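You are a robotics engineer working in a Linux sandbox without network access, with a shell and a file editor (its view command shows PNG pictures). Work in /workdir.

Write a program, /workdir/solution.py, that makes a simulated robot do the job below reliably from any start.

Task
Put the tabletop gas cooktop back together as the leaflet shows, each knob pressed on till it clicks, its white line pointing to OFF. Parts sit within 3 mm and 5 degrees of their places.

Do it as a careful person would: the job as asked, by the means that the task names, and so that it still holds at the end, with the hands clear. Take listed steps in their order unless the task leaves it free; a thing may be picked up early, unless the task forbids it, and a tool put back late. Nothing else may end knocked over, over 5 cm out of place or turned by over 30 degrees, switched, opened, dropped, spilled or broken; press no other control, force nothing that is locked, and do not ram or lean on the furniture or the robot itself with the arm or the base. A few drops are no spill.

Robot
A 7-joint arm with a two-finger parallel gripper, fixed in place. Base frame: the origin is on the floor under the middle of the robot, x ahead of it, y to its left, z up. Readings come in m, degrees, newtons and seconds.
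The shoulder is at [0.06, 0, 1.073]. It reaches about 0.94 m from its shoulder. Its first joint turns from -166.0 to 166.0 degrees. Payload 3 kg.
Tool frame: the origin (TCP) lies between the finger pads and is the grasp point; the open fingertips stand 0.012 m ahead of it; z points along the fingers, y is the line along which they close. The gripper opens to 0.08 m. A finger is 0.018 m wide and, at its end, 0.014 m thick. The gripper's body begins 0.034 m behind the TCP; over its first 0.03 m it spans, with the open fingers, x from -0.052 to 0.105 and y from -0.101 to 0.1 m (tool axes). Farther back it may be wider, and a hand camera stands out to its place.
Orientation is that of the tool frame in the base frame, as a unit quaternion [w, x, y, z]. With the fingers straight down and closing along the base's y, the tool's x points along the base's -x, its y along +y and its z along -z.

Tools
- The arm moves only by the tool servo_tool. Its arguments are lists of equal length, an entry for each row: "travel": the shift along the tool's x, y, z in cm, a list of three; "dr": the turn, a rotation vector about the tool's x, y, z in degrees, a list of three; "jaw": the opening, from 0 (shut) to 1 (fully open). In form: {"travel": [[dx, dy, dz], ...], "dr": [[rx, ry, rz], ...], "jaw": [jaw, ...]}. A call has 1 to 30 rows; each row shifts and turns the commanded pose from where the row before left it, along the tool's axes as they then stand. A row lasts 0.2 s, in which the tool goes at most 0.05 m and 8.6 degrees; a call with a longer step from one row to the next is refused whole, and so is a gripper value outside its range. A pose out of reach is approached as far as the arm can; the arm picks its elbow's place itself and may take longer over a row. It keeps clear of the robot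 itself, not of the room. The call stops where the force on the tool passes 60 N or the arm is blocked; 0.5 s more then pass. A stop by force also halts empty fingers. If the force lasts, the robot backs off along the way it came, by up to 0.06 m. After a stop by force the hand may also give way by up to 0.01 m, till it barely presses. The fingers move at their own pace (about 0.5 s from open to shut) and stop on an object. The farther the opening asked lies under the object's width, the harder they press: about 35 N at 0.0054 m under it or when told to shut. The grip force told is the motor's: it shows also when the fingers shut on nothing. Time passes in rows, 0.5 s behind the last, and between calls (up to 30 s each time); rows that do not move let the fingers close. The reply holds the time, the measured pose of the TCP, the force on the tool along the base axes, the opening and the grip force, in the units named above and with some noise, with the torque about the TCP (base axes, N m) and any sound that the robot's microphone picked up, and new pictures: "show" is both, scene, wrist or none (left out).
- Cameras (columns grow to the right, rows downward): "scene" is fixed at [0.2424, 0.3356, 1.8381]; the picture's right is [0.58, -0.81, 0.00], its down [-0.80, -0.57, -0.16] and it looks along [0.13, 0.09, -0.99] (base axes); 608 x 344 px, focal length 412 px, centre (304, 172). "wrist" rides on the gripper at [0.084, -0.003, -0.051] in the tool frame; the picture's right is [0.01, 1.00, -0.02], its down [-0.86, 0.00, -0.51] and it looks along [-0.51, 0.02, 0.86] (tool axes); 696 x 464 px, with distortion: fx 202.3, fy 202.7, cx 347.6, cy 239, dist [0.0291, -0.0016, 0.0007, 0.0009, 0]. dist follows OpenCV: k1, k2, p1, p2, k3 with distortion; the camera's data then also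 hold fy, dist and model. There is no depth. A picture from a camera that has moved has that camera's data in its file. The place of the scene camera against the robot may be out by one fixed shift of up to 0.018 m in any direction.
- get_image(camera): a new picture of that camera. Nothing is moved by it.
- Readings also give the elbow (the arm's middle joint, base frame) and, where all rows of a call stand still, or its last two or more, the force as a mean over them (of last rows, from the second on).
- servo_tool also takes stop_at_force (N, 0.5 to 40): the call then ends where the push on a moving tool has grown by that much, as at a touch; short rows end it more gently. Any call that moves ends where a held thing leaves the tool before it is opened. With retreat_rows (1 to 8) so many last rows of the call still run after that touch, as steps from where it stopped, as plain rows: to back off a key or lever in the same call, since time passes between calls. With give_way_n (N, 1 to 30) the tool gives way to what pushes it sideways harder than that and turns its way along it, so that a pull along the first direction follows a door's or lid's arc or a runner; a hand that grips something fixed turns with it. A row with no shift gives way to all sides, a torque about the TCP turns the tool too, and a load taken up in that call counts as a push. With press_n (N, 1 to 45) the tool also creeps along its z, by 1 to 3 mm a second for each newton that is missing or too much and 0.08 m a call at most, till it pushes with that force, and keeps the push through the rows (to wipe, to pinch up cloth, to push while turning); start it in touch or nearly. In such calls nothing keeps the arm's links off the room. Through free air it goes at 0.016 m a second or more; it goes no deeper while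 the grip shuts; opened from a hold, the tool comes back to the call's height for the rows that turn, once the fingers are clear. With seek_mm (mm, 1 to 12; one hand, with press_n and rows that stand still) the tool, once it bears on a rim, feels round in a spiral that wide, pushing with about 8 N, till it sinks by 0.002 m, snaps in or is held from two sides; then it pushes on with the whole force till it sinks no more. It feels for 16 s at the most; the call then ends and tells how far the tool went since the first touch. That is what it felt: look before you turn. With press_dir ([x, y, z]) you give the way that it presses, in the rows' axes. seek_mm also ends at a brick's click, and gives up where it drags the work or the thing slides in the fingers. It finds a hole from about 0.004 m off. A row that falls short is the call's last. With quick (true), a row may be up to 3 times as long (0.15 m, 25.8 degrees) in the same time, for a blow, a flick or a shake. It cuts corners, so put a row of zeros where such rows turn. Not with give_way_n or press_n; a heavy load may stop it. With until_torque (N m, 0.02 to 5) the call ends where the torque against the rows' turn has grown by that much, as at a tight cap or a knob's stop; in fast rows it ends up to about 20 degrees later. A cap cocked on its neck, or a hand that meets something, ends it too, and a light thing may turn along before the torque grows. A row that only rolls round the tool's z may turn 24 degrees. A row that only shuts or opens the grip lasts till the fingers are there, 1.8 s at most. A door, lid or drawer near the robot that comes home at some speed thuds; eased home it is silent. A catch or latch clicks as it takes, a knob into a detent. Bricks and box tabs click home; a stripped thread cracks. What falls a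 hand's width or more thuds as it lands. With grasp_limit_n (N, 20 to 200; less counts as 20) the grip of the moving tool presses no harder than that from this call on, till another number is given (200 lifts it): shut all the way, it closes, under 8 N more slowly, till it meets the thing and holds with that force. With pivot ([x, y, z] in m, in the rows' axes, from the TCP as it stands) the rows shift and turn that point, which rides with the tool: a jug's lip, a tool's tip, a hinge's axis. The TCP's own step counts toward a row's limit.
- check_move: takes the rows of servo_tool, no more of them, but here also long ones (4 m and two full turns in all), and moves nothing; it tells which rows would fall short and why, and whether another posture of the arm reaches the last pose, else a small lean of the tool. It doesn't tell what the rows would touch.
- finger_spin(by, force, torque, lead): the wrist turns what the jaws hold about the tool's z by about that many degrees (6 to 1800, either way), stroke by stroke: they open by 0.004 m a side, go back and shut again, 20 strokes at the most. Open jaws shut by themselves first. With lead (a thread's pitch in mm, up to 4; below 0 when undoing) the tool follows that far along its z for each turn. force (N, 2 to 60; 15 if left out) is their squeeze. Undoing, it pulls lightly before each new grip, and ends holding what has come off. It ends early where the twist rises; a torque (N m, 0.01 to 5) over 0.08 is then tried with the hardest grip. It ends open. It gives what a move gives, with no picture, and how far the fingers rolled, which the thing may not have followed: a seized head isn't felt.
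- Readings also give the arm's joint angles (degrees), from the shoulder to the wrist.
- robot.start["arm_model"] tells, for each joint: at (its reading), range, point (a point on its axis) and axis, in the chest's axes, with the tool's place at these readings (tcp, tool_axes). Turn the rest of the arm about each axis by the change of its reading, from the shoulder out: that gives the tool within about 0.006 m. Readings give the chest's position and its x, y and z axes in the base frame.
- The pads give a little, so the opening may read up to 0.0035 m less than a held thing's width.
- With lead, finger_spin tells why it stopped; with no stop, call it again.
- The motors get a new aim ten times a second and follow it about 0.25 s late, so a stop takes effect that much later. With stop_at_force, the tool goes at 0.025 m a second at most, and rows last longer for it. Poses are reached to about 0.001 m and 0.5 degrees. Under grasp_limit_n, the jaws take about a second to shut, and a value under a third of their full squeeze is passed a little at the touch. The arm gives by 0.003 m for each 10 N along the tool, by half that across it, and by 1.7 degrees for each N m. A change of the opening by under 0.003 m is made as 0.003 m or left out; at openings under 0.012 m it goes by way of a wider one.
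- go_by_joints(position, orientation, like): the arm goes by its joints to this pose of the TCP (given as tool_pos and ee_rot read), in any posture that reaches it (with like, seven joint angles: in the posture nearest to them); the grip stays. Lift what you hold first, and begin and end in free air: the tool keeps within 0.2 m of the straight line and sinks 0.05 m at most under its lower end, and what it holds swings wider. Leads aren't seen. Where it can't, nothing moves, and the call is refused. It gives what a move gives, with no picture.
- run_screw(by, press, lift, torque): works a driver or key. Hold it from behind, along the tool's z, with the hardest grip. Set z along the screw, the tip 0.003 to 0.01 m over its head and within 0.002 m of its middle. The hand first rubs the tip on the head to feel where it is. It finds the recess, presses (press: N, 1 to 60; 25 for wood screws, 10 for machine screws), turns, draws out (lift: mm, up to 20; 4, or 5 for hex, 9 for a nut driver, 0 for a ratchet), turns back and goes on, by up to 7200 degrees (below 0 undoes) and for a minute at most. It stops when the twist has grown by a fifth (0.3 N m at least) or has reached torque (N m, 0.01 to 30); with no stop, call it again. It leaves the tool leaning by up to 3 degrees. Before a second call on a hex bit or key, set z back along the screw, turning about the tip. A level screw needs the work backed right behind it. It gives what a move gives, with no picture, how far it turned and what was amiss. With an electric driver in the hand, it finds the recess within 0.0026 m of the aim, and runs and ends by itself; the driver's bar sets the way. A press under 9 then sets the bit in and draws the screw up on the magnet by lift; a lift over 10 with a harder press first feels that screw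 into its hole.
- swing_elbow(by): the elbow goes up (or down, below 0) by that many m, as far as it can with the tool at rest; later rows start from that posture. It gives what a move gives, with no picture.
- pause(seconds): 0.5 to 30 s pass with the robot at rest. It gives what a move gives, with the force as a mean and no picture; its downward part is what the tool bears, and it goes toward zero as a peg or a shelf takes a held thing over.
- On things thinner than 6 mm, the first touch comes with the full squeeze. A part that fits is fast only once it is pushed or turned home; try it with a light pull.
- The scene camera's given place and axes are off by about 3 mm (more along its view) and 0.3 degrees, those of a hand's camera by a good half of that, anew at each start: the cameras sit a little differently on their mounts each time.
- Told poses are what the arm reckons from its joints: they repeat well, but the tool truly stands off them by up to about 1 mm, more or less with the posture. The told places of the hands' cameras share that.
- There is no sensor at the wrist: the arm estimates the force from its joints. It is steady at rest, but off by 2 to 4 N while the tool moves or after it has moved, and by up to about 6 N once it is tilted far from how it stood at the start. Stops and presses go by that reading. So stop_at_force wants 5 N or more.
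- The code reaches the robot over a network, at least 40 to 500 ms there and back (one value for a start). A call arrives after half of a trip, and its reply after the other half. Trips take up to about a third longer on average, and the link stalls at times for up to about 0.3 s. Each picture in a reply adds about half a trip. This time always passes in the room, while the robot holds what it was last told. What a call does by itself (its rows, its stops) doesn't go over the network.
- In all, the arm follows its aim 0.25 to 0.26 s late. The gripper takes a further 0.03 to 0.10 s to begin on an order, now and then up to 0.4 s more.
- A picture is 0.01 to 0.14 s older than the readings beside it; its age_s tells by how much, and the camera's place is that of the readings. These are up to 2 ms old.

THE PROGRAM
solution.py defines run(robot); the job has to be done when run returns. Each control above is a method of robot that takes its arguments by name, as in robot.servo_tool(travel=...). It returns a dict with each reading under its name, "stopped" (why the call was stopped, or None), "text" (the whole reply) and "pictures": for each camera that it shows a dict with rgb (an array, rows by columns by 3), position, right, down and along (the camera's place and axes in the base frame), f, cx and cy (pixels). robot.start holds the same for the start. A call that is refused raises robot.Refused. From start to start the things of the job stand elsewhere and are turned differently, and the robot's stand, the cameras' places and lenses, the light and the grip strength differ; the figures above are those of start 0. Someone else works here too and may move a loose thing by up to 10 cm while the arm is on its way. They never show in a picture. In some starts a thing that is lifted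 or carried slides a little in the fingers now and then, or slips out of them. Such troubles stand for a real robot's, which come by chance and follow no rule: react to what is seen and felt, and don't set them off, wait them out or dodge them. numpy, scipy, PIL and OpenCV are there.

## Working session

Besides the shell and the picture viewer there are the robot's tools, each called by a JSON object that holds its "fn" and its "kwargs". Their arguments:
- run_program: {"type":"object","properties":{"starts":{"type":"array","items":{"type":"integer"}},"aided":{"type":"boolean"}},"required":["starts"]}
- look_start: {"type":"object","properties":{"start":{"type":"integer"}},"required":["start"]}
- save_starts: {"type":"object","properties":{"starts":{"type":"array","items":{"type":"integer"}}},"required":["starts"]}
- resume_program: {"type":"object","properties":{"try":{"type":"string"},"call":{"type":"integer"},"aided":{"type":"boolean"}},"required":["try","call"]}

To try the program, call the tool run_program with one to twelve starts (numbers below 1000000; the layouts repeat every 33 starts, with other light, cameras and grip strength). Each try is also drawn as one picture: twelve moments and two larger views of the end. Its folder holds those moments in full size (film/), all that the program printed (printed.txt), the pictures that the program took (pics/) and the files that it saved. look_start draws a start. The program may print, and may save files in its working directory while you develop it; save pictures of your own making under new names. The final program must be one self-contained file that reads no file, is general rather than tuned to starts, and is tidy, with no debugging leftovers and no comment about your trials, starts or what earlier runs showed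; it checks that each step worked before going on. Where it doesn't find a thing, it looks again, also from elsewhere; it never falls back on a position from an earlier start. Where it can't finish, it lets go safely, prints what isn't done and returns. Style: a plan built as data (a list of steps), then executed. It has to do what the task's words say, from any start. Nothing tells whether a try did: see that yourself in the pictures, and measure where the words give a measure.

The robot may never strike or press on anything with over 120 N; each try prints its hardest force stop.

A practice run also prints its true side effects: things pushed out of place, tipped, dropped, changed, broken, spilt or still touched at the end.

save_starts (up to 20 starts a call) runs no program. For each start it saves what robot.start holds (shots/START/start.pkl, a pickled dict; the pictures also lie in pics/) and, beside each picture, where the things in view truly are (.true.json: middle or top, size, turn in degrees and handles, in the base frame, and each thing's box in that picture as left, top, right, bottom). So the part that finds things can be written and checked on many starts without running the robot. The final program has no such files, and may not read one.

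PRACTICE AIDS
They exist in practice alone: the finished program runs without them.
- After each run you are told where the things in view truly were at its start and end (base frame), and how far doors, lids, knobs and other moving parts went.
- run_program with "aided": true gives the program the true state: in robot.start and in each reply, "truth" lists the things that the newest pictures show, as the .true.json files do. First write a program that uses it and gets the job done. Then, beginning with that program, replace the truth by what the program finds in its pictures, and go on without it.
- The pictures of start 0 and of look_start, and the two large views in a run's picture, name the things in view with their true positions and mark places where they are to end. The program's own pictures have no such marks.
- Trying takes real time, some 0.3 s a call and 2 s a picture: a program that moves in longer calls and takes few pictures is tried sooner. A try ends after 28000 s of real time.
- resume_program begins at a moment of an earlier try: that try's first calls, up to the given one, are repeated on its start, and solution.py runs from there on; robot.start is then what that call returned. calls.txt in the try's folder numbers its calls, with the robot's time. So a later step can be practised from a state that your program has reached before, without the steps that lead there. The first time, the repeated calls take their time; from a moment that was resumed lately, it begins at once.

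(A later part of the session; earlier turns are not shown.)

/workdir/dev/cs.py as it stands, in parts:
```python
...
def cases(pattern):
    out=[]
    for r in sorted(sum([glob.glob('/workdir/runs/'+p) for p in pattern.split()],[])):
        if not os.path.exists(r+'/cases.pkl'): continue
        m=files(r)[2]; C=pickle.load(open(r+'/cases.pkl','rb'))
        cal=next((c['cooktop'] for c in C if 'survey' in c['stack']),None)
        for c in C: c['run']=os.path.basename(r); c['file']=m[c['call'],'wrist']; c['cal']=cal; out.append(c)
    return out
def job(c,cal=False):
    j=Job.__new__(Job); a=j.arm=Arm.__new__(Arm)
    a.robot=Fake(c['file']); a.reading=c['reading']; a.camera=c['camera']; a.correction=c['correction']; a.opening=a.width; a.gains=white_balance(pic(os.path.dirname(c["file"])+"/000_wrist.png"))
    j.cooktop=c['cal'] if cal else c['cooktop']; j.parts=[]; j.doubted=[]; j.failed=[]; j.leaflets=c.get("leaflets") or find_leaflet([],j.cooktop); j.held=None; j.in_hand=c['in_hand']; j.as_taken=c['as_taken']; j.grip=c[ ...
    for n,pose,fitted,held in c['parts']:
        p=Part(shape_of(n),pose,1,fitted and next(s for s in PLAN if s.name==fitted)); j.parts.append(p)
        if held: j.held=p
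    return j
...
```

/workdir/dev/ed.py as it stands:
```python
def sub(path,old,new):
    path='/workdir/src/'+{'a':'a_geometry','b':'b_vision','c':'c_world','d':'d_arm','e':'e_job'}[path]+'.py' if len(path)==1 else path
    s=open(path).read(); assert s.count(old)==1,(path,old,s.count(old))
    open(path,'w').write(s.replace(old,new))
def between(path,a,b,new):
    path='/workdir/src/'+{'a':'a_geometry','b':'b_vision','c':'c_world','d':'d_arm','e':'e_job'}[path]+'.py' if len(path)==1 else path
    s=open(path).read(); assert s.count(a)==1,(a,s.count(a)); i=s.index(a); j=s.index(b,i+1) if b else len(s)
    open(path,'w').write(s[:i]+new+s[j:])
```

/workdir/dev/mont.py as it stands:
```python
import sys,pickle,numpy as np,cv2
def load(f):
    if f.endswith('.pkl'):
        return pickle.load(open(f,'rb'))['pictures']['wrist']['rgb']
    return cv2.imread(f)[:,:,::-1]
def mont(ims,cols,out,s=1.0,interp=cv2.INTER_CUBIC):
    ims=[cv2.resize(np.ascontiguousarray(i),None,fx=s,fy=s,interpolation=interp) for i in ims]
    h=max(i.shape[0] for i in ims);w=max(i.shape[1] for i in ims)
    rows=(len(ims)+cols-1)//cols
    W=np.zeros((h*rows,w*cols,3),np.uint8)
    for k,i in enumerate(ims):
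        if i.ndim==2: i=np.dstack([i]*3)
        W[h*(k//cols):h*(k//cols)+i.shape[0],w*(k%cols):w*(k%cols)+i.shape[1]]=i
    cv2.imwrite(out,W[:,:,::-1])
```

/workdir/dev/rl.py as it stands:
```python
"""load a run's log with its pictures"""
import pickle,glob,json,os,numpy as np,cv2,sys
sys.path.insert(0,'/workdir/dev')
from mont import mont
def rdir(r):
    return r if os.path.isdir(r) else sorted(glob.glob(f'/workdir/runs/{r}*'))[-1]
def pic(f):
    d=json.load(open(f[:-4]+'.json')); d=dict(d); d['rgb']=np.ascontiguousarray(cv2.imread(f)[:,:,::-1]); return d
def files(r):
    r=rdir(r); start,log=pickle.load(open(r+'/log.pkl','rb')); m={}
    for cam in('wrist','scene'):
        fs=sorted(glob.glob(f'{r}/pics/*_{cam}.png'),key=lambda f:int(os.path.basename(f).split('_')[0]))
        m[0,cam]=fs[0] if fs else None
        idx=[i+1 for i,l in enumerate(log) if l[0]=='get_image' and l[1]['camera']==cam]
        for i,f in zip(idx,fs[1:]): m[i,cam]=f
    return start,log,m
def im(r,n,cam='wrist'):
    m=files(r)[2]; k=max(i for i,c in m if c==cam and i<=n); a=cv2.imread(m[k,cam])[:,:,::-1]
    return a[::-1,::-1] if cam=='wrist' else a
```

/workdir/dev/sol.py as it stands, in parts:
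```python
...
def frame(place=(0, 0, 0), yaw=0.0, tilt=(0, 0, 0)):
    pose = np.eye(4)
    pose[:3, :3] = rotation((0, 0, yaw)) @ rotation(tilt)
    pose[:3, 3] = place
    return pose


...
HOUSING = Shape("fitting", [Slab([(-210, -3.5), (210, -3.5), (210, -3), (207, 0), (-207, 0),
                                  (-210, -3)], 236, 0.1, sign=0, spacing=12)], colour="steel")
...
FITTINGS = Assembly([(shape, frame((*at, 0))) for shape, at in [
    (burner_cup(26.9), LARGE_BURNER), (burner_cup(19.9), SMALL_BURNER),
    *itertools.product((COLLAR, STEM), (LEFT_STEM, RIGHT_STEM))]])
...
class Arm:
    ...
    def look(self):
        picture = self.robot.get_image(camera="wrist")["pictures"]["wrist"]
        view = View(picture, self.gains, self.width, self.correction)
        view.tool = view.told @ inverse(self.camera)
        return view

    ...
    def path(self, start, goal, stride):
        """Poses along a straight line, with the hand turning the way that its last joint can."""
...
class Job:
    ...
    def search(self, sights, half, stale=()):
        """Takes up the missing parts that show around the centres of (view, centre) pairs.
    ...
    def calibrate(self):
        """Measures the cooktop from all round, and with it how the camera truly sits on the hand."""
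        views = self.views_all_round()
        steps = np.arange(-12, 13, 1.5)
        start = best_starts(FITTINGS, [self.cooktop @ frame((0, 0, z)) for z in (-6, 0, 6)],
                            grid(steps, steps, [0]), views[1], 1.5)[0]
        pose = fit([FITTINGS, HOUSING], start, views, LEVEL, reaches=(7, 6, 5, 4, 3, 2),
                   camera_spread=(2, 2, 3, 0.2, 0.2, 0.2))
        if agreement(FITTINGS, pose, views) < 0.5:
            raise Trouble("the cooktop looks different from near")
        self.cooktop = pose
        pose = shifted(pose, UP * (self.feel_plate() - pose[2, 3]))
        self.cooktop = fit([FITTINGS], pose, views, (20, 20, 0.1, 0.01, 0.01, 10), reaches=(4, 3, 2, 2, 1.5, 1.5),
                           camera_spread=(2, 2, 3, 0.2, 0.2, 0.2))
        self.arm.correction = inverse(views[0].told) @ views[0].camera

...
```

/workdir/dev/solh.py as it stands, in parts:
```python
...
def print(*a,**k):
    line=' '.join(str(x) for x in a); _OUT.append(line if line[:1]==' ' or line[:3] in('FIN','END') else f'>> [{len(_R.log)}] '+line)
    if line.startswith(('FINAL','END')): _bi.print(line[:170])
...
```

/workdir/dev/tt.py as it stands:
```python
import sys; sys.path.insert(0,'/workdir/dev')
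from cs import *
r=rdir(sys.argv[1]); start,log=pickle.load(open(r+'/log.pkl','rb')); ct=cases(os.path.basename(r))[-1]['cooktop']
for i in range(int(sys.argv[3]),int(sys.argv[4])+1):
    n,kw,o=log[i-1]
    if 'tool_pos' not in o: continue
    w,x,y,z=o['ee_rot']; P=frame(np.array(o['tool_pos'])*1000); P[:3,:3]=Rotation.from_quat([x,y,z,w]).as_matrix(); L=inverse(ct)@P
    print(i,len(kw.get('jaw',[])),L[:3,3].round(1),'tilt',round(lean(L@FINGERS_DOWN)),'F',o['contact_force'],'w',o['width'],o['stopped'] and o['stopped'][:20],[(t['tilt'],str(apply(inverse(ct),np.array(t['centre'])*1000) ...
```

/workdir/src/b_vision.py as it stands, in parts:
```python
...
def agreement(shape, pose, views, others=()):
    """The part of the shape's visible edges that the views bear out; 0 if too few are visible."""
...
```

```bash
cd /workdir && cat dev/s.sh; dev/s.sh 043 200; cat dev/chk.py; echo "237 358 710 358 710 358 710 358 710 539 583 538 584 538 584 537 583 413 527 340 578 429 628 -35" | python dev/chk.py
```

```text
#!/bin/bash
# short digest of runs: troubles, moves, slides
for d in runs/$1*; do echo "== $d"; grep -E '^>>|!!|##|FINAL|END|Traceback|Error|fits=False' $d/trace.txt | grep -v 'not done' | grep -v "heard: snap'\]" | cut -c1-${2:-170}; done
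== runs/043_start105
      [68] !!MOVED large burner head [0.179, 0.575, 0.754] 0 -> [0.139, 0.622, 0.754] 0
      [69] !!MOVED large burner head [0.139, 0.622, 0.754] 0 -> [0.124, 0.639, 0.754] 0
>> [70] large burner head: it has been moved
      [97] !!MOVED large drip bowl [0.357, 0.708, 0.803] 0 -> [0.359, 0.712, 0.803] 0
      [97] !!MOVED tabletop gas cooktop [0.428, 0.627, 0.777] 0 -> [0.429, 0.63, 0.777] 0
  [110 t=168 cpu=0.2] seen_cooktop 4 views [0.4 1.3] yaw 0.73 !!FOLLOWED
  [268 t=363 cpu=0.2] choose_grasp w=32 cost 3.0 fits=False at [ 1.  -0.  27.4] twist -27 tilt 26 slack 15
FINAL OK 0.4/-1 0.7/-1 1.1/-1 0.4/-1 0.4/-1 1.1/-1 1.1/-1/y0 0.7/-1/y0 0.9/-0/y0 0.7/-0/y0 clicks 2
END cpu 33 calls 328 t 436 fmax 48
== runs/043_start166
FINAL OK 1.0/-1 0.6/-1 1.2/-1 0.6/-1 0.3/-1 1.8/-1 1.9/-1/y0 1.6/-1/y0 0.8/-1/y0 0.3/-1/y-1 clicks 2
END cpu 28 calls 280 t 426 fmax 25
== runs/043_start205
FINAL OK 0.3/-1 0.9/-1 0.3/-1 0.9/-1 0.9/-0 0.1/-0 0.8/-1/y-0 0.9/-1/y1 0.5/-0/y-0 0.4/-0/y1 clicks 2
END cpu 35 calls 275 t 477 fmax 30
== runs/043_start236
  [56 t=102 cpu=0.1] check_hold w=3.6 score 0.81 d=[-0.5 -0.8 -2.3] r=[-2.  -0.1  0. ] ERR [-1.1 -0.2 -0.3] tilt 2.2/2 at [ 344.8 -136.9  -23.3] yaw 59 lean 2.2 !!SLIDE
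FINAL OK 0.6/0 1.0/0 1.6/0 1.0/0 1.6/0 1.0/0 0.8/0/y-0 1.0/0/y-0 0.9/-0/y-0 0.9/-0/y1 clicks 2
END cpu 39 calls 277 t 384 fmax 29
== runs/043_start237
  [21 t=41 cpu=14.9] survey !!NO LEAFLET
  [242 t=378 cpu=0.3] choose_grasp w=32 cost 3.0 fits=False at [ 1.  -0.  27.4] twist -27 tilt 26 slack 20
FINAL BAD 2.0/-1 3.0/-1 2.0/-1 1.7/-1 2.0/-1 1.7/-1 2.0/-1/y-0 1.5/-1/y-0 2.8/-0/y-0 1.9/-0/y-0 clicks 2
END cpu 40 calls 298 t 462 fmax 27
== runs/043_start251
>> [11] finding the cooktop: the cooktop looks different from near
>> [23] finding the cooktop: the cooktop looks different from near
>> [35] finding the cooktop: the cooktop looks different from near
FINAL OK 1.1/-0 1.4/-0 1.6/-0 0.7/-0 1.6/-0 0.7/-0 0.4/-0/y0 0.9/-0/y0 0.3/-1/y0 0.3/-1/y0 clicks 2
END cpu 46 calls 302 t 520 fmax 13
"""offsets (mm) of the true end places from the seats; line: start, xy of LB LH LC LS SB SH SC SS K K cooktop, yaw"""
import sys,numpy as np
seats=np.array([(-105,30)]*4+[(115,30)]*4+[(-45,-88),(45,-88)],float)-(0,3.4)
for l in sys.stdin:
    v=np.array(l.split(),float); p=v[1:21].reshape(10,2)-v[21:23]; best=None
    for y in np.radians(v[23]+np.linspace(-.5,.5,21)):
        q=p@np.array([[np.cos(y),-np.sin(y)],[np.sin(y),np.cos(y)]])
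        if q[8,0]>q[9,0]: q[[8,9]]=q[[9,8]]
        d=np.linalg.norm(q-seats,axis=1)
        if best is None or d@d<best@best: best=d
    print(int(v[0]),best.round(1),'max %.1f'%best.max())
237 [0.3 0.3 0.3 0.3 0.9 0.5 0.5 1.6 1.1 0.5] max 1.6
```

```bash
cd /workdir && grep -E "seen_cooktop|calibrate|sits|press_home|lower|feel_plate|find_cooktop" runs/043_start237/trace.txt | cut -c1-190
```

```text
  [3 t=4 cpu=2.8] find_cooktop [427.8 626.5 791. ] -35.73
  [14 t=31 cpu=0.1] feel_plate 794.9 seen 795.0 true z 794
  [14 t=31 cpu=0.5] calibrate [424.9 625.6 794.9] -34.98 cam [-0.1  1.7 -0.1] [-0.1  1.7 -3. ]/10deg
  [40 t=85 cpu=0.0] lower True [0.2 0.6 0.8] [ 0.4 -0.2  0.6] [ 0.2 -0.1  0.4]
  [45 t=90 cpu=0.0] seen_cooktop 1 views [-0.5 -0.1] yaw -0.07
  [45 t=90 cpu=0.0] sits large drip bowl True 0.95 off [-0.8  0.1  0. ] ERR [-2.6  2.   1. ] tilt 0.0/0
  [64 t=118 cpu=0.0] lower True [-0.7  0.   0.4] [-0.7  0.   0.4] [ 0.6 -0.2  0.1]
  [69 t=124 cpu=0.0] seen_cooktop 1 views [0. 0.] yaw -0.00
  [69 t=124 cpu=0.0] sits small drip bowl True 1.00 off [0.4 0.9 0. ] ERR [-1.9  1.8  0.9] tilt 0.0/0
  [86 t=151 cpu=0.0] lower True [-0.1  0.2  0.5]
  [91 t=158 cpu=0.0] seen_cooktop 1 views [0. 0.] yaw -0.00
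  [91 t=158 cpu=0.0] sits large burner head True 0.68 off [-0.2  0.3 -0. ] ERR [-2.   0.7  0.9] tilt 0.0/0
  [109 t=184 cpu=0.0] lower True [-0.1  0.1  0.4]
  [114 t=189 cpu=0.1] seen_cooktop 1 views [-0.5  0.2] yaw -0.26
  [114 t=189 cpu=0.0] sits small burner head True 0.62 off [-0.9  0.7 -0. ] ERR [-2.1  1.4  0.9] tilt 0.0/0
  [131 t=213 cpu=0.0] lower True [0.2 0.3 0.2]
  [136 t=219 cpu=0.1] seen_cooktop 1 views [0. 0.] yaw -0.00
  [136 t=219 cpu=0.0] sits large burner cap True 0.58 off [-0.2 -0.4 -0. ] ERR [-2.4  0.2  0.7] tilt 0.0/0
  [154 t=245 cpu=0.0] lower True [-0.1  0.2  0. ]
  [159 t=251 cpu=0.1] seen_cooktop 1 views [0. 0.] yaw -0.00
  [159 t=251 cpu=0.0] sits small burner cap True 0.72 off [-1.  -0.3 -0. ] ERR [-2.7  1.6  0.6] tilt 0.0/0
  [176 t=277 cpu=0.0] lower True [ 0.5 -0.4  0.4]
  [181 t=284 cpu=0.1] seen_cooktop 1 views [-0.2 -0.4] yaw -0.12
  [181 t=284 cpu=0.0] sits large pan support True 0.99 off [-0.8  0.2  0. ] ERR [-2.5  1.   0.9] tilt 0.0/0 dyaw -0.0
  [201 t=316 cpu=0.0] lower True [-1.1  0.7 -0.3] [-0.1 -0.5  0.5]
  [206 t=322 cpu=0.1] seen_cooktop 1 views [-0.3  0.7] yaw -0.13
  [206 t=322 cpu=0.0] sits small pan support True 0.94 off [-1.   0.4  0. ] ERR [-1.3  2.2  0.9] tilt 0.0/0 dyaw 0.2
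  [232 t=365 cpu=0.0] press_home 44.1:-0 41.2:-0 27.4:0 27.4:0 25.5:0 25.6:-0 25.5:6 25.4:12 25.3:17 24.4:24* 24.4:0
  [237 t=370 cpu=0.1] seen_cooktop 1 views [-0.5  2.2] yaw -0.52
  [237 t=370 cpu=0.0] sits left knob True 0.86 off [0.2 0.1 0. ] ERR [-2.2  1.3  0.4] tilt 0.0/0 dyaw -0.2
  [286 t=448 cpu=0.0] press_home 43.5:-0 40.5:0 27.2:4 27.2:0 25.6:2 25.8:0 25.6:6 25.5:11 25.5:17 24.4:23* 24.5:-0
  [291 t=453 cpu=0.1] seen_cooktop 1 views [0. 0.] yaw -0.00
  [291 t=453 cpu=0.0] sits right knob True 0.89 off [-0.   0.2  0. ] ERR [-1.6  0.9  0.4] tilt 0.0/0 dyaw -0.1
  [293 t=456 cpu=0.1] seen_cooktop 1 views [-0.9 -1. ] yaw -0.01
  [293 t=456 cpu=0.0] sits large pan support True 0.98 off [-1.1  0.4  0. ] ERR [-2.6  1.3  0.9] tilt 0.0/0 dyaw -0.1
  [295 t=458 cpu=0.1] seen_cooktop 1 views [-0.7  0.6] yaw -0.15
  [295 t=458 cpu=0.0] sits small pan support True 0.91 off [-1.5  0.4  0. ] ERR [-1.7  2.4  0.9] tilt 0.0/0 dyaw 0.2
```

```bash
cd /workdir && awk '/\[70\]/,/\[112/' runs/043_start105/trace.txt | head -30 | cut -c1-200; head -30 runs/043_start251/trace.txt | cut -c1-170; cat dev/calls.py
```

```text
>> [70] large burner head: it has been moved
  [73 t=108 cpu=0.5] measure large burner head False 0.77 at [-175.1 -183.2  -50.1] yaw 35 lean 0.2 ERR [ 54.5 -64.1   0.8] tilt 0.2/0
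  [75 t=110 cpu=0.6] measure large burner head True 0.72 at [-256.4 -161.6  -50.2] yaw 35 lean 0.2 ERR [0.2 0.2 0.7] tilt 0.2/0
  [75 t=110 cpu=0.1] choose_grasp w=57 cost 0.0 fits=True at [ 0.   0.  18.5] twist -24 tilt 0 slack 155
  [78 t=114 cpu=0.9] measure large burner head True 0.77 at [-256.  -161.8  -49.5] yaw 35 lean 0.3 ERR [ 0.5 -0.2  1.5] tilt 0.3/0
  [83 t=121 cpu=0.1] check_hold w=56.8 score 0.83 d=[-0.2  0.6  0.3] r=[-0.2 -0.  -0. ] ERR [-0.5  0.2  0.5] tilt 0.2/0 at [-256.2 -161.5  -25.4] yaw 35 lean 0.2
  [86 t=126 cpu=0.1] check_hold w=56.8 score 0.87 d=[-0.1  0.   0.1] r=[ 0. -0.  0.] ERR [ 0.5 -0.2  1.3] tilt 0.3/0 at [-104.5   29.9   38.4] yaw 119 lean 0.3
  [88 t=127 cpu=0.1] check_hold w=56.8 score 0.83 d=[ 0.1  0.  -0. ] r=[-0.1  0.  -0. ] ERR [-0.1 -0.2  0.8] tilt 0.3/0 at [-104.1   30.1   21.9] yaw 120 lean 0.3
  [88 t=127 cpu=0.0] aim goal [0. 0.] off [ 0.8 -0.5 14.7] twist 78 slack 38
  [90 t=130 cpu=0.0] lower True [0.3 0.2 1.4]
  [90] release at [-104.9   30.3    8.4] yaw 120 lean 0.3 F [1.1, -0.7, 0.2]
      [97] !!MOVED large drip bowl [0.357, 0.708, 0.803] 0 -> [0.359, 0.712, 0.803] 0
      [97] !!MOVED tabletop gas cooktop [0.428, 0.627, 0.777] 0 -> [0.429, 0.63, 0.777] 0
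  [102 t=154 cpu=0.0] seen_cooktop 1 views [-1.8  0.4] yaw -1.20
  [110 t=168 cpu=0.2] seen_cooktop 4 views [0.4 1.3] yaw 0.73 !!FOLLOWED
  [110 t=168 cpu=0.0] sits large burner head True 0.78 off [-0.4  0.9  0. ] ERR [-0.2 -0.1  0.9] tilt 0.0/0
  [112 t=173 cpu=0.5] measure small burner head True 0.80 at [ -34.8 -161.6  -50.1] yaw 36 lean 0.1 ERR [0.6 0.2 0.8] tilt 0.1/0
  [3 t=4 cpu=2.9] find_cooktop [426.2 462.5 788.3] -46.23
>> [11] finding the cooktop: the cooktop looks different from near
  [15 t=31 cpu=2.8] find_cooktop [426.5 462.  788.6] -46.22
>> [23] finding the cooktop: the cooktop looks different from near
  [27 t=58 cpu=3.0] find_cooktop [426.4 462.3 788.5] -46.22
>> [35] finding the cooktop: the cooktop looks different from near
  [39 t=85 cpu=2.9] find_cooktop [426.6 462.2 789. ] -46.22
  [50 t=113 cpu=0.1] feel_plate 794.5 seen 792.6 true z 794
  [50 t=113 cpu=0.5] calibrate [422.9 460.6 794.4] -46.06 cam [ 1.2  0.6 -2.5] [-0.2 -0.3  0.8]/10deg
  [57 t=124 cpu=10.1] survey leaflet at [ 48.4 205.7 -58. ] yaw -1 lean 0.0
      small burner cap 1.00 at [ 167.6 -186.4  -49.2] yaw 46 lean 0.0 ERR [-0.   0.5  0.8] tilt 0.0/0
      small drip bowl 1.00 at [ 364.8 -166.8  -50.7] yaw 46 lean 0.1 ERR [-0.1  0.2 -0.2] tilt 0.1/0
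      large burner cap 1.00 at [-175.2 -173.1  -49.8] yaw 46 lean 0.2 ERR [-0.4  0.6  0.2] tilt 0.2/0
      small pan support 0.99 at [346.   40.1 -50.7] yaw 109 lean 0.3 ERR [-0.1 -0.6 -0.3] tilt 0.3/0 dyaw 0.4
      large pan support 0.98 at [-299.1  123.9  -50.5] yaw 110 lean 0.1 ERR [-0.4 -0.1 -0.1] tilt 0.1/0 dyaw -0.6
      cooktop knob 0.97 at [-422.9  -82.4  -50.6] yaw -47 lean 0.1 ERR [0.1 0.9 0.2] tilt 0.1/0 dyaw -0.6
      small burner head 0.86 at [ -73.1 -181.3  -49.6] yaw 46 lean 0.0 ERR [-0.4  0.4  0.9] tilt 0.0/0
      large drip bowl 0.84 at [-315.1 -135.3  -50.7] yaw 46 lean 0.3 ERR [-0.2 -0.4 -0.2] tilt 0.3/0
      large burner head 0.77 at [  58.2 -186.9  -51.5] yaw 46 lean 7.1 ERR [ 0.9 -1.  -1.1] tilt 7.1/0
  [63 t=144 cpu=8.8] survey leaflet at [ 48.4 205.7 -58. ] yaw -1 lean 0.0
      large burner cap 1.00 at [-173.8 -172.2  -49.3] yaw 46 lean 0.1 ERR [1.3 0.2 0.7] tilt 0.1/0
      small burner cap 1.00 at [ 168.1 -186.4  -49.7] yaw 46 lean 0.2 ERR [0.3 0.2 0.3] tilt 0.2/0
      small pan support 0.99 at [346.5  40.4 -50.7] yaw 109 lean 0.2 ERR [ 0.4 -0.8 -0.2] tilt 0.2/0 dyaw 0.4
      small drip bowl 0.98 at [ 365.1 -166.7  -50.7] yaw 46 lean 0.0 ERR [ 0.2 -0.  -0.2] tilt 0.0/0
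      cooktop knob 0.97 at [-422.5  -82.3  -50.4] yaw -46 lean 0.2 ERR [0.5 0.7 0.4] tilt 0.2/0 dyaw -0.3
      large pan support 0.97 at [-299.2  124.5  -50.7] yaw 111 lean 0.1 ERR [-0.1  0.3 -0.3] tilt 0.1/0 dyaw -0.5
      cooktop knob 0.95 at [436.9 -14.7 -51.2] yaw -52 lean 0.1 ERR [ 0.5 -0.2 -0.5] tilt 0.1/0 dyaw -0.3
      large drip bowl 0.86 at [-315.1 -135.   -50.8] yaw 46 lean 0.1 ERR [ 0.  -0.2 -0.3] tilt 0.1/0
      large burner head 0.84 at [  56.1 -186.5  -49.8] yaw 46 lean 0.1 ERR [ 0.5 -0.2  0.6] tilt 0.1/0
      small burner head 0.78 at [ -72.5 -181.   -49.2] yaw 46 lean 0.1 ERR [0.2 0.2 1.3] tilt 0.1/0
import sys; sys.path.insert(0,'/workdir/dev')
from rl import *
np.set_printoptions(precision=1,suppress=True,linewidth=200)
start,log,m=files(sys.argv[1]); a,b=int(sys.argv[2]),int(sys.argv[3])
for i in range(a,b+1):
    n,kw,o=log[i-1]
    if n=='get_image':
        t=[x for x in o.get('truth') or [] if 'tabletop' in x['name']]
        print(i,'pic',t and (t[0]['centre'],t[0]['yaw'])); continue
    print(i,len(kw['travel']),'sum',np.sum(kw['travel'],0)*10,'jaw %.2f'%kw['jaw'][0],kw.get('stop_at_force',''),'->',np.array(o['tool_pos'])*1000,'F',np.array(o['contact_force']),'w %.1f'%(o['width']*1000),(o['stopped'] or '')[:40])
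```

```bash
cd /workdir && python dev/calls.py 043_start105 88 103; python dev/tt.py 043_start105 'large burner head' 88 103; python dev/tt.py 043_start105 'tabletop gas cooktop' 88 103
```

```text
88 pic ([0.429, 0.628, 0.777], -35.0)
89 1 sum [-0.3  0.   3.2] jaw 0.00 12 -> [358.5 709.5 832.5] F [ 0.2 -2.3 -0.2] w 56.8 
90 8 sum [ 0.1  0.1 10.5] jaw 0.00 7.0 -> [359.2 709.5 822.7] F [ 1.1 -0.7  0.2] w 56.8 
91 1 sum [ 0.  0. -0.] jaw 0.80  -> [359.  709.1 822.1] F [ 1.9 -0.7 -1.3] w 63.7 
92 4 sum [  0.1  -0.2 -35. ] jaw 0.80  -> [359.  708.4 856.3] F [ 0.6 -0.8 -1.6] w 63.7 
93 1 sum [-0.  0.  0.] jaw 0.00  -> [359.3 708.7 857.2] F [ 0.9 -0.9 -0.5] w 56.4 
94 24 sum [-0.3  0.  34.9] jaw 0.00 7.0 -> [358.3 709.4 829.5] F [ 0.3 -2.2  0.5] w 56.4 stopped in row 22: the force on the tool
95 1 sum [0. 0. 0.] jaw 0.80  -> [358.8 709.3 830. ] F [-1.7 -2.8  1.2] w 56.4 
96 6 sum [-0.3 -0.2  7.7] jaw 0.80 14 -> [356.5 709.2 827.6] F [-3.3 -4.6  3.4] w 56.8 stopped in row 6: the force on the tool 
97 4 sum [ 1.1 -1.4  6. ] jaw 0.80  -> [361.2 709.9 821.7] F [-0.5 -1.4 -0.2] w 63.4 
98 4 sum [  0.1  -0.2 -35. ] jaw 0.80  -> [361.  708.7 856.2] F [ 1.4 -0.9 -0.4] w 63.4 
99 1 sum [-2.1  0.7 -0.6] jaw 0.80  -> [358.5 709.3 857.3] F [ 2.  -1.  -0.3] w 63.4 
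100 1 sum [0. 0. 0.] jaw 0.00  -> [358.5 709.3 857.4] F [ 2.4 -1.3 -0.3] w 0.0 
101 11 sum [ -9.7  -9.6 -48.8] jaw 1.00  -> [365.2 722.9 905. ] F [ 1.6 -0.9 -0.4] w 79.9 
102 pic ([0.429, 0.63, 0.777], -35.0)
103 4 sum [147.3 -86.1 -49.7] jaw 1.00  -> [368.6 547.8 934.7] F [ 1.8 -1.6 -0.1] w 79.9 
89 1 [-103.7   27.9   37.6] tilt 1 F [0.2, -2.3, -0.2] w 0.0568 None [(0, '[-104.   28.   28.]')]
90 8 [-103.1   28.3   27.8] tilt 0 F [1.1, -0.7, 0.2] w 0.0568 None [(0, '[-104.   28.   18.]')]
91 1 [-103.    27.9   27.2] tilt 0 F [1.9, -0.7, -1.3] w 0.0637 None [(0, '[-104.   24.   17.]')]
92 4 [-102.6   27.3   61.4] tilt 0 F [0.6, -0.8, -1.6] w 0.0637 None [(0, '[-104.   24.   51.]')]
93 1 [-102.6   27.7   62.3] tilt 0 F [0.9, -0.9, -0.5] w 0.0564 None [(0, '[-104.   27.   52.]')]
94 24 [-103.8   27.7   34.6] tilt 0 F [0.3, -2.2, 0.5] w 0.0564 stopped in row 22: t [(0, '[-104.   28.   25.]')]
95 1 [-103.3   27.9   35.1] tilt 0 F [-1.7, -2.8, 1.2] w 0.0564 None [(0, '[-104.   28.   25.]')]
96 6 [-105.1   26.5   32.7] tilt 13 F [-3.3, -4.6, 3.4] w 0.0568 stopped in row 6: th [(12, '[-104.   26.   23.]')]
97 4 [-101.7   29.8   26.8] tilt 1 F [-0.5, -1.4, -0.2] w 0.0634 None [(0, '[-105.   31.   16.]')]
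98 4 [-101.2   28.7   61.3] tilt 1 F [1.4, -0.9, -0.4] w 0.0634 None [(0, '[-105.   31.   16.]')]
99 1 [-103.6   27.7   62.4] tilt 1 F [2.0, -1.0, -0.3] w 0.0634 None [(0, '[-105.   31.   16.]')]
100 1 [-103.6   27.7   62.5] tilt 1 F [2.4, -1.3, -0.3] w 0.0 None [(0, '[-105.   31.   16.]')]
101 11 [-106.    42.7  110.1] tilt 0 F [1.6, -0.9, -0.4] w 0.0799 None [(0, '[-105.   31.   16.]')]
103 4 [ -1.6 -97.9 139.8] tilt 22 F [1.8, -1.6, -0.1] w 0.0799 None [(0, '[-105.   31.   16.]')]
89 1 [-103.7   27.9   37.6] tilt 1 F [0.2, -2.3, -0.2] w 0.0568 None [(0, '[  1.   2. -18.]')]
90 8 [-103.1   28.3   27.8] tilt 0 F [1.1, -0.7, 0.2] w 0.0568 None [(0, '[  1.   2. -18.]')]
91 1 [-103.    27.9   27.2] tilt 0 F [1.9, -0.7, -1.3] w 0.0637 None [(0, '[  1.   1. -18.]')]
92 4 [-102.6   27.3   61.4] tilt 0 F [0.6, -0.8, -1.6] w 0.0637 None [(0, '[  1.   1. -18.]')]
93 1 [-102.6   27.7   62.3] tilt 0 F [0.9, -0.9, -0.5] w 0.0564 None [(0, '[  1.   1. -18.]')]
94 24 [-103.8   27.7   34.6] tilt 0 F [0.3, -2.2, 0.5] w 0.0564 stopped in row 22: t [(0, '[  1.   1. -18.]')]
95 1 [-103.3   27.9   35.1] tilt 0 F [-1.7, -2.8, 1.2] w 0.0564 None [(0, '[  1.   1. -18.]')]
96 6 [-105.1   26.5   32.7] tilt 13 F [-3.3, -4.6, 3.4] w 0.0568 stopped in row 6: th [(0, '[  1.   1. -18.]')]
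97 4 [-101.7   29.8   26.8] tilt 1 F [-0.5, -1.4, -0.2] w 0.0634 None [(0, '[ -0.   4. -18.]')]
98 4 [-101.2   28.7   61.3] tilt 1 F [1.4, -0.9, -0.4] w 0.0634 None [(0, '[ -0.   4. -18.]')]
99 1 [-103.6   27.7   62.4] tilt 1 F [2.0, -1.0, -0.3] w 0.0634 None [(0, '[ -0.   4. -18.]')]
100 1 [-103.6   27.7   62.5] tilt 1 F [2.4, -1.3, -0.3] w 0.0 None [(0, '[ -0.   4. -18.]')]
101 11 [-106.    42.7  110.1] tilt 0 F [1.6, -0.9, -0.4] w 0.0799 None [(0, '[ -0.   4. -18.]')]
103 4 [ -1.6 -97.9 139.8] tilt 22 F [1.8, -1.6, -0.1] w 0.0799 None [(0, '[ -0.   4. -18.]')]
```

```bash
cd /workdir && cat > /tmp/t.py <<'E'
import sys; sys.path.insert(0,'/workdir/dev')
from cs import *
for pat in sorted(glob.glob('/workdir/runs/043*')+glob.glob('/workdir/runs/036*')):
    C=[c for c in cases(os.path.basename(pat)) if 'calibrate' in c['stack']][-4:]
    if not C: continue
    A=cases(os.path.basename(pat))[-1]
    V=[]
    for c in C:
        j=job(c); j.arm.correction=A['correction']; V.append(j.arm.look())
    ct=C[0]['cal']
    print(pat[-3:],[round(agreement(FITTINGS,ct@frame(d),V),2) for d in ((0,0,0),(3,0,0),(0,3,0),(8,0,0),(0,-8,0),(0,0,6),(15,15,0),(0,0,-14))],round(agreement(HOUSING,ct,V),2))
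    if pat.endswith('251'):
        ims=[pic(c['file'])['rgb'] for c in C]
        cv2.imwrite('/tmp/a.png',np.vstack([np.hstack(ims[:2]),np.hstack(ims[2:])])[::-1,::-1,::-1])
E
python /tmp/t.py
```

```text
100 [0.75, 0.24, 0.24, 0.17, 0.18, 0.23, 0.09, 0.25] 0.63
102 [0.7, 0.26, 0.28, 0.2, 0.21, 0.25, 0.1, 0.26] 0.74
103 [0.72, 0.26, 0.27, 0.21, 0.21, 0.26, 0.09, 0.26] 0.68
106 [0.69, 0.25, 0.27, 0.21, 0.21, 0.27, 0.09, 0.23] 0.6
107 [0.78, 0.28, 0.29, 0.24, 0.22, 0.28, 0.11, 0.29] 0.66
109 [0.78, 0.24, 0.23, 0.19, 0.17, 0.24, 0.08, 0.24] 0.67
t99 [0.69, 0.21, 0.21, 0.17, 0.15, 0.2, 0.09, 0.21] 0.57
105 [0.7, 0.23, 0.23, 0.18, 0.16, 0.21, 0.08, 0.22] 0.65
166 [0.76, 0.26, 0.28, 0.22, 0.21, 0.26, 0.1, 0.25] 0.7
205 [0.77, 0.23, 0.21, 0.17, 0.17, 0.21, 0.08, 0.21] 0.65
236 [0.7, 0.21, 0.21, 0.16, 0.15, 0.21, 0.07, 0.2] 0.48
237 [0.63, 0.21, 0.23, 0.17, 0.16, 0.23, 0.07, 0.21] 0.67
251 [0.63, 0.22, 0.2, 0.16, 0.16, 0.2, 0.07, 0.21] 0.59
```

View /tmp/a.png

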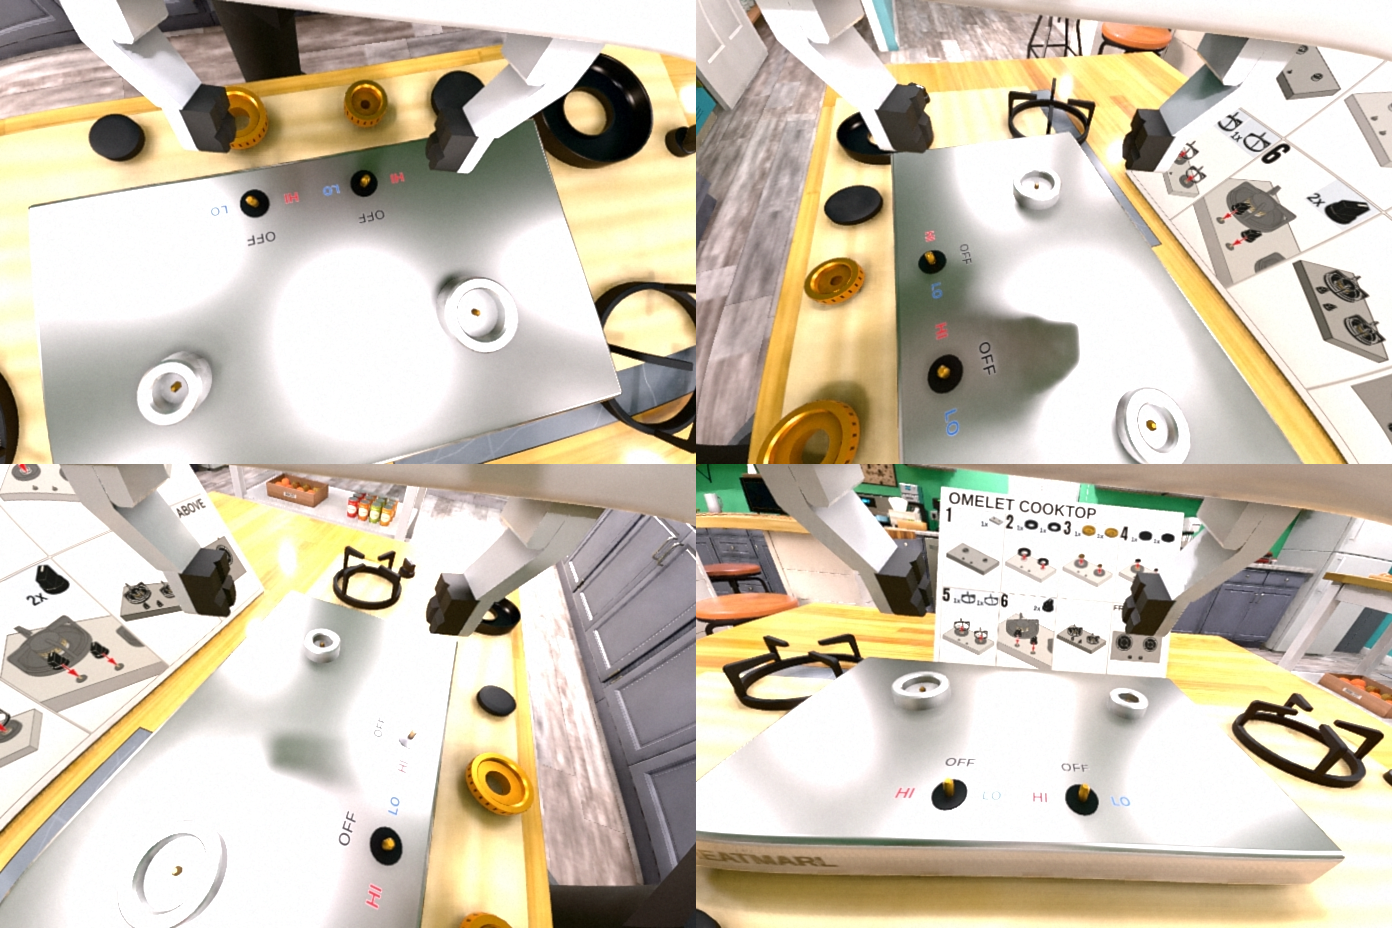

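```bash
cd /workdir && python - <<'E'
import sys; sys.path.insert(0,'/workdir/dev')
from ed import *
sub('e','if agreement(FITTINGS, pose, views) < 0.5:','if agreement(FITTINGS, pose, views) < 0.36:')
E
python dev/calls.py 036_start109 270 292; python - <<'E'
import sys; sys.path.insert(0,'/workdir/dev')
from rl import *
s,log,m=files('036_start109'); print(log[275][2]['text'])
E
grep -h press_home runs/036*/trace.txt runs/043*/trace.txt | cut -c1-200
```

```text
270 1 sum [ 0.  -0.2  9.6] jaw 0.00 12 -> [605.9 394.5 866.5] F [-1.2 -0.4  1.5] w 12.3 
271 pic []
272 3 sum [-0.5 -0.3 17.5] jaw 0.00 12 -> [606.1 395.3 849.4] F [-1.1 -0.4  1.9] w 12.3 
273 pic []
274 1 sum [ 0.5 -0.2  2.6] jaw 0.00 12 -> [605.9 394.3 847. ] F [-1.2 -0.2  1.2] w 12.3 
275 11 sum [ 0.  -0.2 15.1] jaw 0.00 7.0 -> [606.6 394.9 833. ] F [-0.7  1.   4.6] w 11.9 
276 1 sum [0. 0. 0.] jaw 0.22  -> [606.8 394.2 832.8] F [-2.   0.9  1.5] w 17.1 stopped in row 1: the force on the tool 
277 13 sum [ 0.  -0.1 12. ] jaw 0.22 6 -> [607.1 394.3 829.8] F [-1.9  0.3  1.5] w 17.1 stopped in row 8: the force on the tool 
278 1 sum [ 0. -0.  0.] jaw 0.00  -> [607.1 394.7 830.3] F [-1.8  0.   3.2] w 12.3 
279 2 sum [ 0. -0.  3.] jaw 0.00  -> [607.2 394.8 829.8] F [-4.2 -1.5  8.1] w 12.3 
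280 2 sum [ 0. -0.  3.] jaw 0.00  -> [606.8 395.4 828.6] F [-6.5 -2.1 11.8] w 12.3 
281 1 sum [-0.   0.1 -4.8] jaw 0.00  -> [606.8 395.4 828.6] F [-2.4  0.2  3. ] w 12.3 
282 1 sum [-0. -0.  0.] jaw 0.24  -> [606.9 395.1 828.3] F [-1.7 -0.2  2.4] w 19.2 
283 4 sum [ -0.1   0.4 -35. ] jaw 0.24  -> [606.5 394.5 863.2] F [-1.  -0.1  1.2] w 19.2 
284 1 sum [0. 0. 0.] jaw 0.00  -> [606.6 394.8 863.3] F [-0.8  0.   1. ] w 0.0 
285 1 sum [-21.7   0.4 -30.9] jaw 1.00  -> [625.2 406.  893.5] F [-1.4 -0.3  1. ] w 79.8 
286 pic []
287 4 sum [-70.9 131.9 -23. ] jaw 1.00  -> [595.1 552.9 916.6] F [-0.3  0.2  0.8] w 79.8 
288 pic []
289 5 sum [  20.1 -207.4    7.9] jaw 1.00  -> [712.7 380.2 908.1] F [-1.2 -0.2  0.8] w 79.8 
290 pic []
291 6 sum [ 197.3  110.4 -125.4] jaw 1.00  -> [ 486.7  371.  1034. ] F [-2.   0.3  1.4] w 79.8 
t: 505.7
tool_pos: [0.6068, 0.3942, 0.8328]
ee_rot: [0.0, -0.28, 0.96, 0.006]
contact_force: [-2.0, 0.9, 1.5]
mean force: [-1.27, -0.78, 7.62]
ft_torque: [-0.13, -0.05, 0.11]
width: 0.0171
finger_force: 0.0
joint angles: [28.3, 39.6, 8.2, 97.8, -6.7, 42.8, 7.1]
elbow: [0.287, 0.1361, 1.2641]
joints allow a turn about the tool's z of: [140.0, -240.0]
chest position: [0.0001, 0.0001, 1.0731]
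chest axes: [[1.0, 0.0, 0.0], [0.0, 1.0, 0.0], [0.0, 0.0, 1.0]]
stops so far: 1, the hardest at 60 N
stopped in row 1: the force on the tool passed its limit at 60 N (the readings are from after the stop); the commanded pose is now the measured one
  [244 t=317 cpu=0.0] press_home 45.8:0 43.3:2 29.1:4 29.0:3 26.6:3 26.6:2 26.5:8 26.4:13 26.3:19 25.4:24* 25.4:3
  [273 t=355 cpu=0.0] press_home 62.3:1 45.5:2 42.9:1 27.8:1 27.8:0 25.2:2 25.4:2 25.2:8 24.2:12* 24.2:2
  [248 t=342 cpu=0.0] press_home 33.8:-0 27.0:2 27.1:1 25.0:1 25.1:1 25.0:8 25.0:15 25.2:22 25.1:29 24.9:36 23.9:41* 23.9:0
  [282 t=387 cpu=0.0] press_home 41.7:1 27.3:4 26.2:2 25.0:3 25.1:2 25.0:9 24.9:16 24.9:23 24.8:30 24.7:37 24.0:43* 24.0:2
  [226 t=314 cpu=0.0] press_home 43.7:-1 40.8:1 27.2:2 27.2:1 25.3:2 25.4:1 25.3:7 25.2:14 25.1:20 24.1:27* 24.2:1
  [261 t=363 cpu=0.0] press_home 41.8:0 30.3:-0 30.3:-0 25.4:1 25.6:0 25.5:6 25.4:12 25.4:18 25.1:25 25.0:31 24.4:37* 24.4:1
  [232 t=309 cpu=0.0] press_home 43.4:-0 28.6:0 28.5:-0 25.5:0 25.6:-0 25.5:7 25.4:14 25.4:21 25.3:29 25.3:36 24.1:40* 24.1:2
  [267 t=348 cpu=0.0] press_home 25.6:0 25.4:0 25.4:0 25.5:7 25.4:14 25.4:22 25.3:29 25.3:36 25.2:43 25.1:45 24.1:49* 24.2:3
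  [227 t=353 cpu=0.0] press_home 44.6:-0 41.2:2 27.7:6 27.7:1 25.3:1 25.3:0 25.1:5 24.9:10 24.2:15* 24.2:2
  [277 t=435 cpu=0.0] press_home 62.0:-0 45.0:0 41.9:-0 28.1:0 28.1:-0 25.2:0 25.4:0 25.2:6 24.0:9* 24.0:1
  [250 t=455 cpu=0.0] press_home 42.6:2 40.5:3 26.8:6 25.1:2 25.1:2 25.3:2 25.1:7 25.0:12 24.9:18 24.0:22* 24.0:3
  [281 t=514 cpu=0.0] press_home 62.0:2 44.9:2 42.5:1 28.5:5 28.3:2 25.3:2 25.8:3 25.3:8 24.1:12* 24.1:3
  [240 t=363 cpu=0.0] press_home 27.6:1 25.4:1 25.4:1 25.4:7 25.3:13 25.3:20 25.2:26 25.2:33 25.1:40 25.1:42 24.1:46* 24.2:1
  [273 t=409 cpu=0.0] press_home 41.4:0 27.3:2 26.2:0 25.4:2 25.5:3 25.4:9 25.3:15 25.2:21 25.2:28 25.1:34 24.1:39* 24.1:2
  [258 t=349 cpu=0.0] press_home 25.4:2 25.6:2 25.5:6 25.4:11 25.3:17 25.3:23 25.3:29 25.2:35 25.1:40 25.1:43 24.1:45* 24.1:1
  [316 t=425 cpu=0.0] press_home 27.5:0 25.3:1 25.4:1 25.3:7 25.2:13 25.2:19 25.1:25 25.1:31 25.0:37 24.9:43 23.9:43* 23.9:3
  [236 t=361 cpu=0.0] press_home 46.6:0 42.5:-0 28.9:0 27.6:1 26.3:1 26.6:1 26.4:6 26.3:12 25.4:15* 25.4:0
  [267 t=406 cpu=0.0] press_home 43.5:-0 41.4:-1 26.7:2 25.8:0 25.1:0 25.2:0 25.1:6 25.0:11 24.6:17 23.9:22* 23.9:0
  [232 t=406 cpu=0.0] press_home 44.8:2 41.2:1 27.9:4 26.5:2 25.7:1 25.7:1 25.6:8 25.4:16 25.3:22 24.4:28* 24.4:2
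  [263 t=457 cpu=0.0] press_home 43.3:0 40.7:1 26.5:2 26.5:1 25.5:3 25.5:1 25.5:8 25.4:16 25.3:23 24.3:28* 24.3:1
  [234 t=330 cpu=0.0] press_home 42.4:1 40.8:-0 27.0:1 27.0:0 25.4:1 25.4:1 25.3:6 25.2:13 25.1:20 24.0:27* 24.1:3
  [265 t=371 cpu=0.0] press_home 44.6:1 41.3:1 27.8:3 26.3:1 25.2:2 25.6:2 25.4:8 25.3:15 25.2:21 24.2:26* 24.2:2
  [232 t=365 cpu=0.0] press_home 44.1:-0 41.2:-0 27.4:0 27.4:0 25.5:0 25.6:-0 25.5:6 25.4:12 25.3:17 24.4:24* 24.4:0
  [286 t=448 cpu=0.0] press_home 43.5:-0 40.5:0 27.2:4 27.2:0 25.6:2 25.8:0 25.6:6 25.5:11 25.5:17 24.4:23* 24.5:-0
  [262 t=460 cpu=0.0] press_home -25.4:3 -25.4:3 -1.2:1 57.1:1 61.7:1 44.4:2 41.7:2 26.8:0* 26.8:-0
  [290 t=502 cpu=0.0] press_home 56.6:-0 61.7:2 45.2:2 40.7:3 27.2:4 25.7:3 25.2:5 25.3:4 24.1:13* 24.1:5Traceback (most recent call last):
  File "/workdir/dev/calls.py", line 6, in <module>
    n,kw,o=log[i-1]
           ~~~^^^^^
IndexError: list index out of range
```

```bash
cd /workdir && python - <<'E'
import sys,re; sys.path.insert(0,'/workdir/dev')
from rl import *
n=0
for r in sorted(glob.glob('runs/0*_start*')):
    if not os.path.exists(r+'/log.pkl'): continue
    try: s,log=pickle.load(open(r+'/log.pkl','rb'))
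    except Exception: continue
    n+=1
    for i,l in enumerate(log):
        if not isinstance(l,tuple) or len(l)!=3: break
        st=l[2].get('stopped') or ''; m=re.search(r'at (\d+) N',st)
        if m and int(m.group(1))>30:
            print(r[5:],i+1,m.group(1),np.round(np.sum(l[1]['travel'],0)*10,1),round(l[1]['jaw'][0],2),l[1].get('stop_at_force'),'prevF',log[i-1][2].get('contact_force'),log[i-1][2].get('width'),'heard' in l[2]['text'])
print(n)
E
cat dev/press_test.py | head -50
```

```text
032_start70 388 106 [ 0. -0.  3.] 0.0 None prevF [-9.9, -2.6, 34.6] 0.0122 True
032_start72 378 60 [0.  0.  1.5] 0.0 None prevF [-3.4, -12.9, 41.5] 0.0122 True
036_start109 276 60 [0. 0. 0.] 0.22 None prevF [-0.7, 1.0, 4.6] 0.0119 False
80
import numpy as np
MODE='skirt'
def run(robot):
    def go(n,mm,jaw,**k):
        r=robot.servo_tool(travel=[[0,0,mm/10]]*n,dr=[[0,0,0]]*n,jaw=[jaw]*n,**k)
        print(n,mm,round(r['tool_pos'][2]*1000,1),r['contact_force'],r['width'],[l[:75] for l in r['text'].split('\n') if l.startswith(('heard','stopped'))])
        return r
    if MODE=='skirt':
        go(1,0,17/80); go(8,1,17/80,stop_at_force=6); go(1,0,0)
    if MODE=='top':
        go(1,0,19/80); go(4,-5,19/80); go(1,0,0); go(15,1,0,stop_at_force=6)
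    go(30,0.87,0)
```

```bash
cd /workdir && cat > solution.py <<'E'
import numpy as np
def run(robot):
    rng=np.random.default_rng(0); out=[]
    def go(d,jaw,n=1,**k):
        r=robot.servo_tool(travel=[list(np.array(d)/10/n)]*n,dr=[[0,0,0]]*n,jaw=[jaw]*n,**k)
        if r['stopped']: print('STOP',len(out),jaw,r['stopped'][:80])
        return r
    last=np.zeros(3)
    for i in range(70):
        r=go([0,0,0],17.3/80)
        m=[l for l in r['text'].split('\n') if l.startswith('mean force')]
        p=rng.normal(0,0.4,3)*(1,1,0.7); go(p-last,17.3/80); last=p
        q=go([0,0,0],0)
        out.append(f"{np.linalg.norm(r['mean force']):.0f}/{np.linalg.norm(q['mean force']):.0f}/{q['width']*1000:.1f}")
    print(' '.join(out))
E
```

```text
(no output)
```

{"fn": "resume_program", "kwargs": {"try": "036_start109", "call": 275}}

```text
start 109: the program ran to its end; ended at 795 s after 210 calls; force stops 1, the hardest at 60 N; side effects: hob knob is still touched; picture: runs/044_start109/film.png
truly, at the start (base frame, m): large drip bowl middle [0.371, 0.671, 0.763], turned -57.0 degrees; large burner head middle [0.527, 0.331, 0.764], turned -124.0 degrees; large burner cap middle [0.415, 0.517, 0.762], turned 3.0 degrees; large pan support middle [0.513, 0.777, 0.78], turned -57.0 degrees; small drip bowl middle [0.672, 0.159, 0.763], turned -54.0 degrees; small burner head middle [0.592, 0.28, 0.764], turned 4.0 degrees; small burner cap middle [0.466, 0.452, 0.762], turned -152.0 degrees; small pan support middle [0.911, 0.278, 0.78], turned -154.0 degrees; cooktop knob middle [0.285, 0.751, 0.767], turned 137.0 degrees; cooktop knob middle [0.754, 0.256, 0.767], turned 89.0 degrees; cooktop board middle [0.62, 0.458, 0.75], turned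 -57.0 degrees; tabletop gas cooktop middle [0.658, 0.483, 0.787], turned -57.0 degrees
truly, at the end (base frame, m): large drip bowl middle [0.623, 0.585, 0.813], turned -55.0 degrees; large burner head middle [0.623, 0.585, 0.821], turned -106.0 degrees; large burner cap middle [0.624, 0.585, 0.833], turned 6.0 degrees; large pan support middle [0.623, 0.585, 0.83], turned -147.0 degrees; small drip bowl middle [0.744, 0.401, 0.813], turned -51.0 degrees; small burner head middle [0.743, 0.4, 0.821], turned 7.0 degrees; small burner cap middle [0.744, 0.4, 0.833], turned -164.0 degrees; small pan support middle [0.743, 0.4, 0.83], turned -147.0 degrees; cooktop knob middle [0.607, 0.394, 0.819], turned -58.0 degrees; cooktop knob middle [0.557, 0.47, 0.819], turned -57.0 degrees; cooktop board middle [0.62, 0.458, 0.75], turned -57.0 degrees; tabletop gas cooktop middle [0.659, 0.482, 0.787], turned -57.0 degrees; cooktop leaflet middle [0.923, 0.622, 0.879], turned -56.0 degrees
STOP 0 0.21625 stopped in row 1: the force on the tool passed its limit at 60 N (the readings a
8/3/12.3 3/4/12.3 2/2/11.9 2/2/12.3 2/2/12.3 2/3/12.3 2/2/11.9 3/4/12.3 2/1/12.3 2/3/12.3 2/2/12.3 2/2/12.3 2/2/12.3 2/2/11.9 2/1/12.3 1/3/12.3 2/1/12.3 2/2/12.3 2/2/12.3 2/3/12.3 2/3/12.3 2/4/12.3 2/3/12.3 3/3/12.3 3/3/11.9 3/4/12.3 3/4/12.3 2/2/11.9 2/2/12.3 2/2/12.3 2/2/11.9 2/2/12.3 2/1/11.9 2/2/12.3 2/2/12.3 2/1/11.9 1/1/12.3 2/2/12.3 2/2/11.9 2/2/11.9 2/2/11.9 2/2/11.9 2/2/11.9 2/2/11.9 2/2/11.9 2/2/11.9 2/2/11.9 2/2/11.9 2/2/11.9 2/1/11.9 1/1/11.9 1/1/11.9 1/1/11.9 1/1/11.9 1/1/11.9 1/1/11.9 1/1/11.9 1/1/11.9 1/1/11.9 1/3/11.9 2/1/11.9 1/1/11.9 1/1/11.9 1/3/11.9 3/2/11.9 2/2/11.9 2/1/11.9 2/2/11.9 2/2/11.9 2/3/11.9
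```

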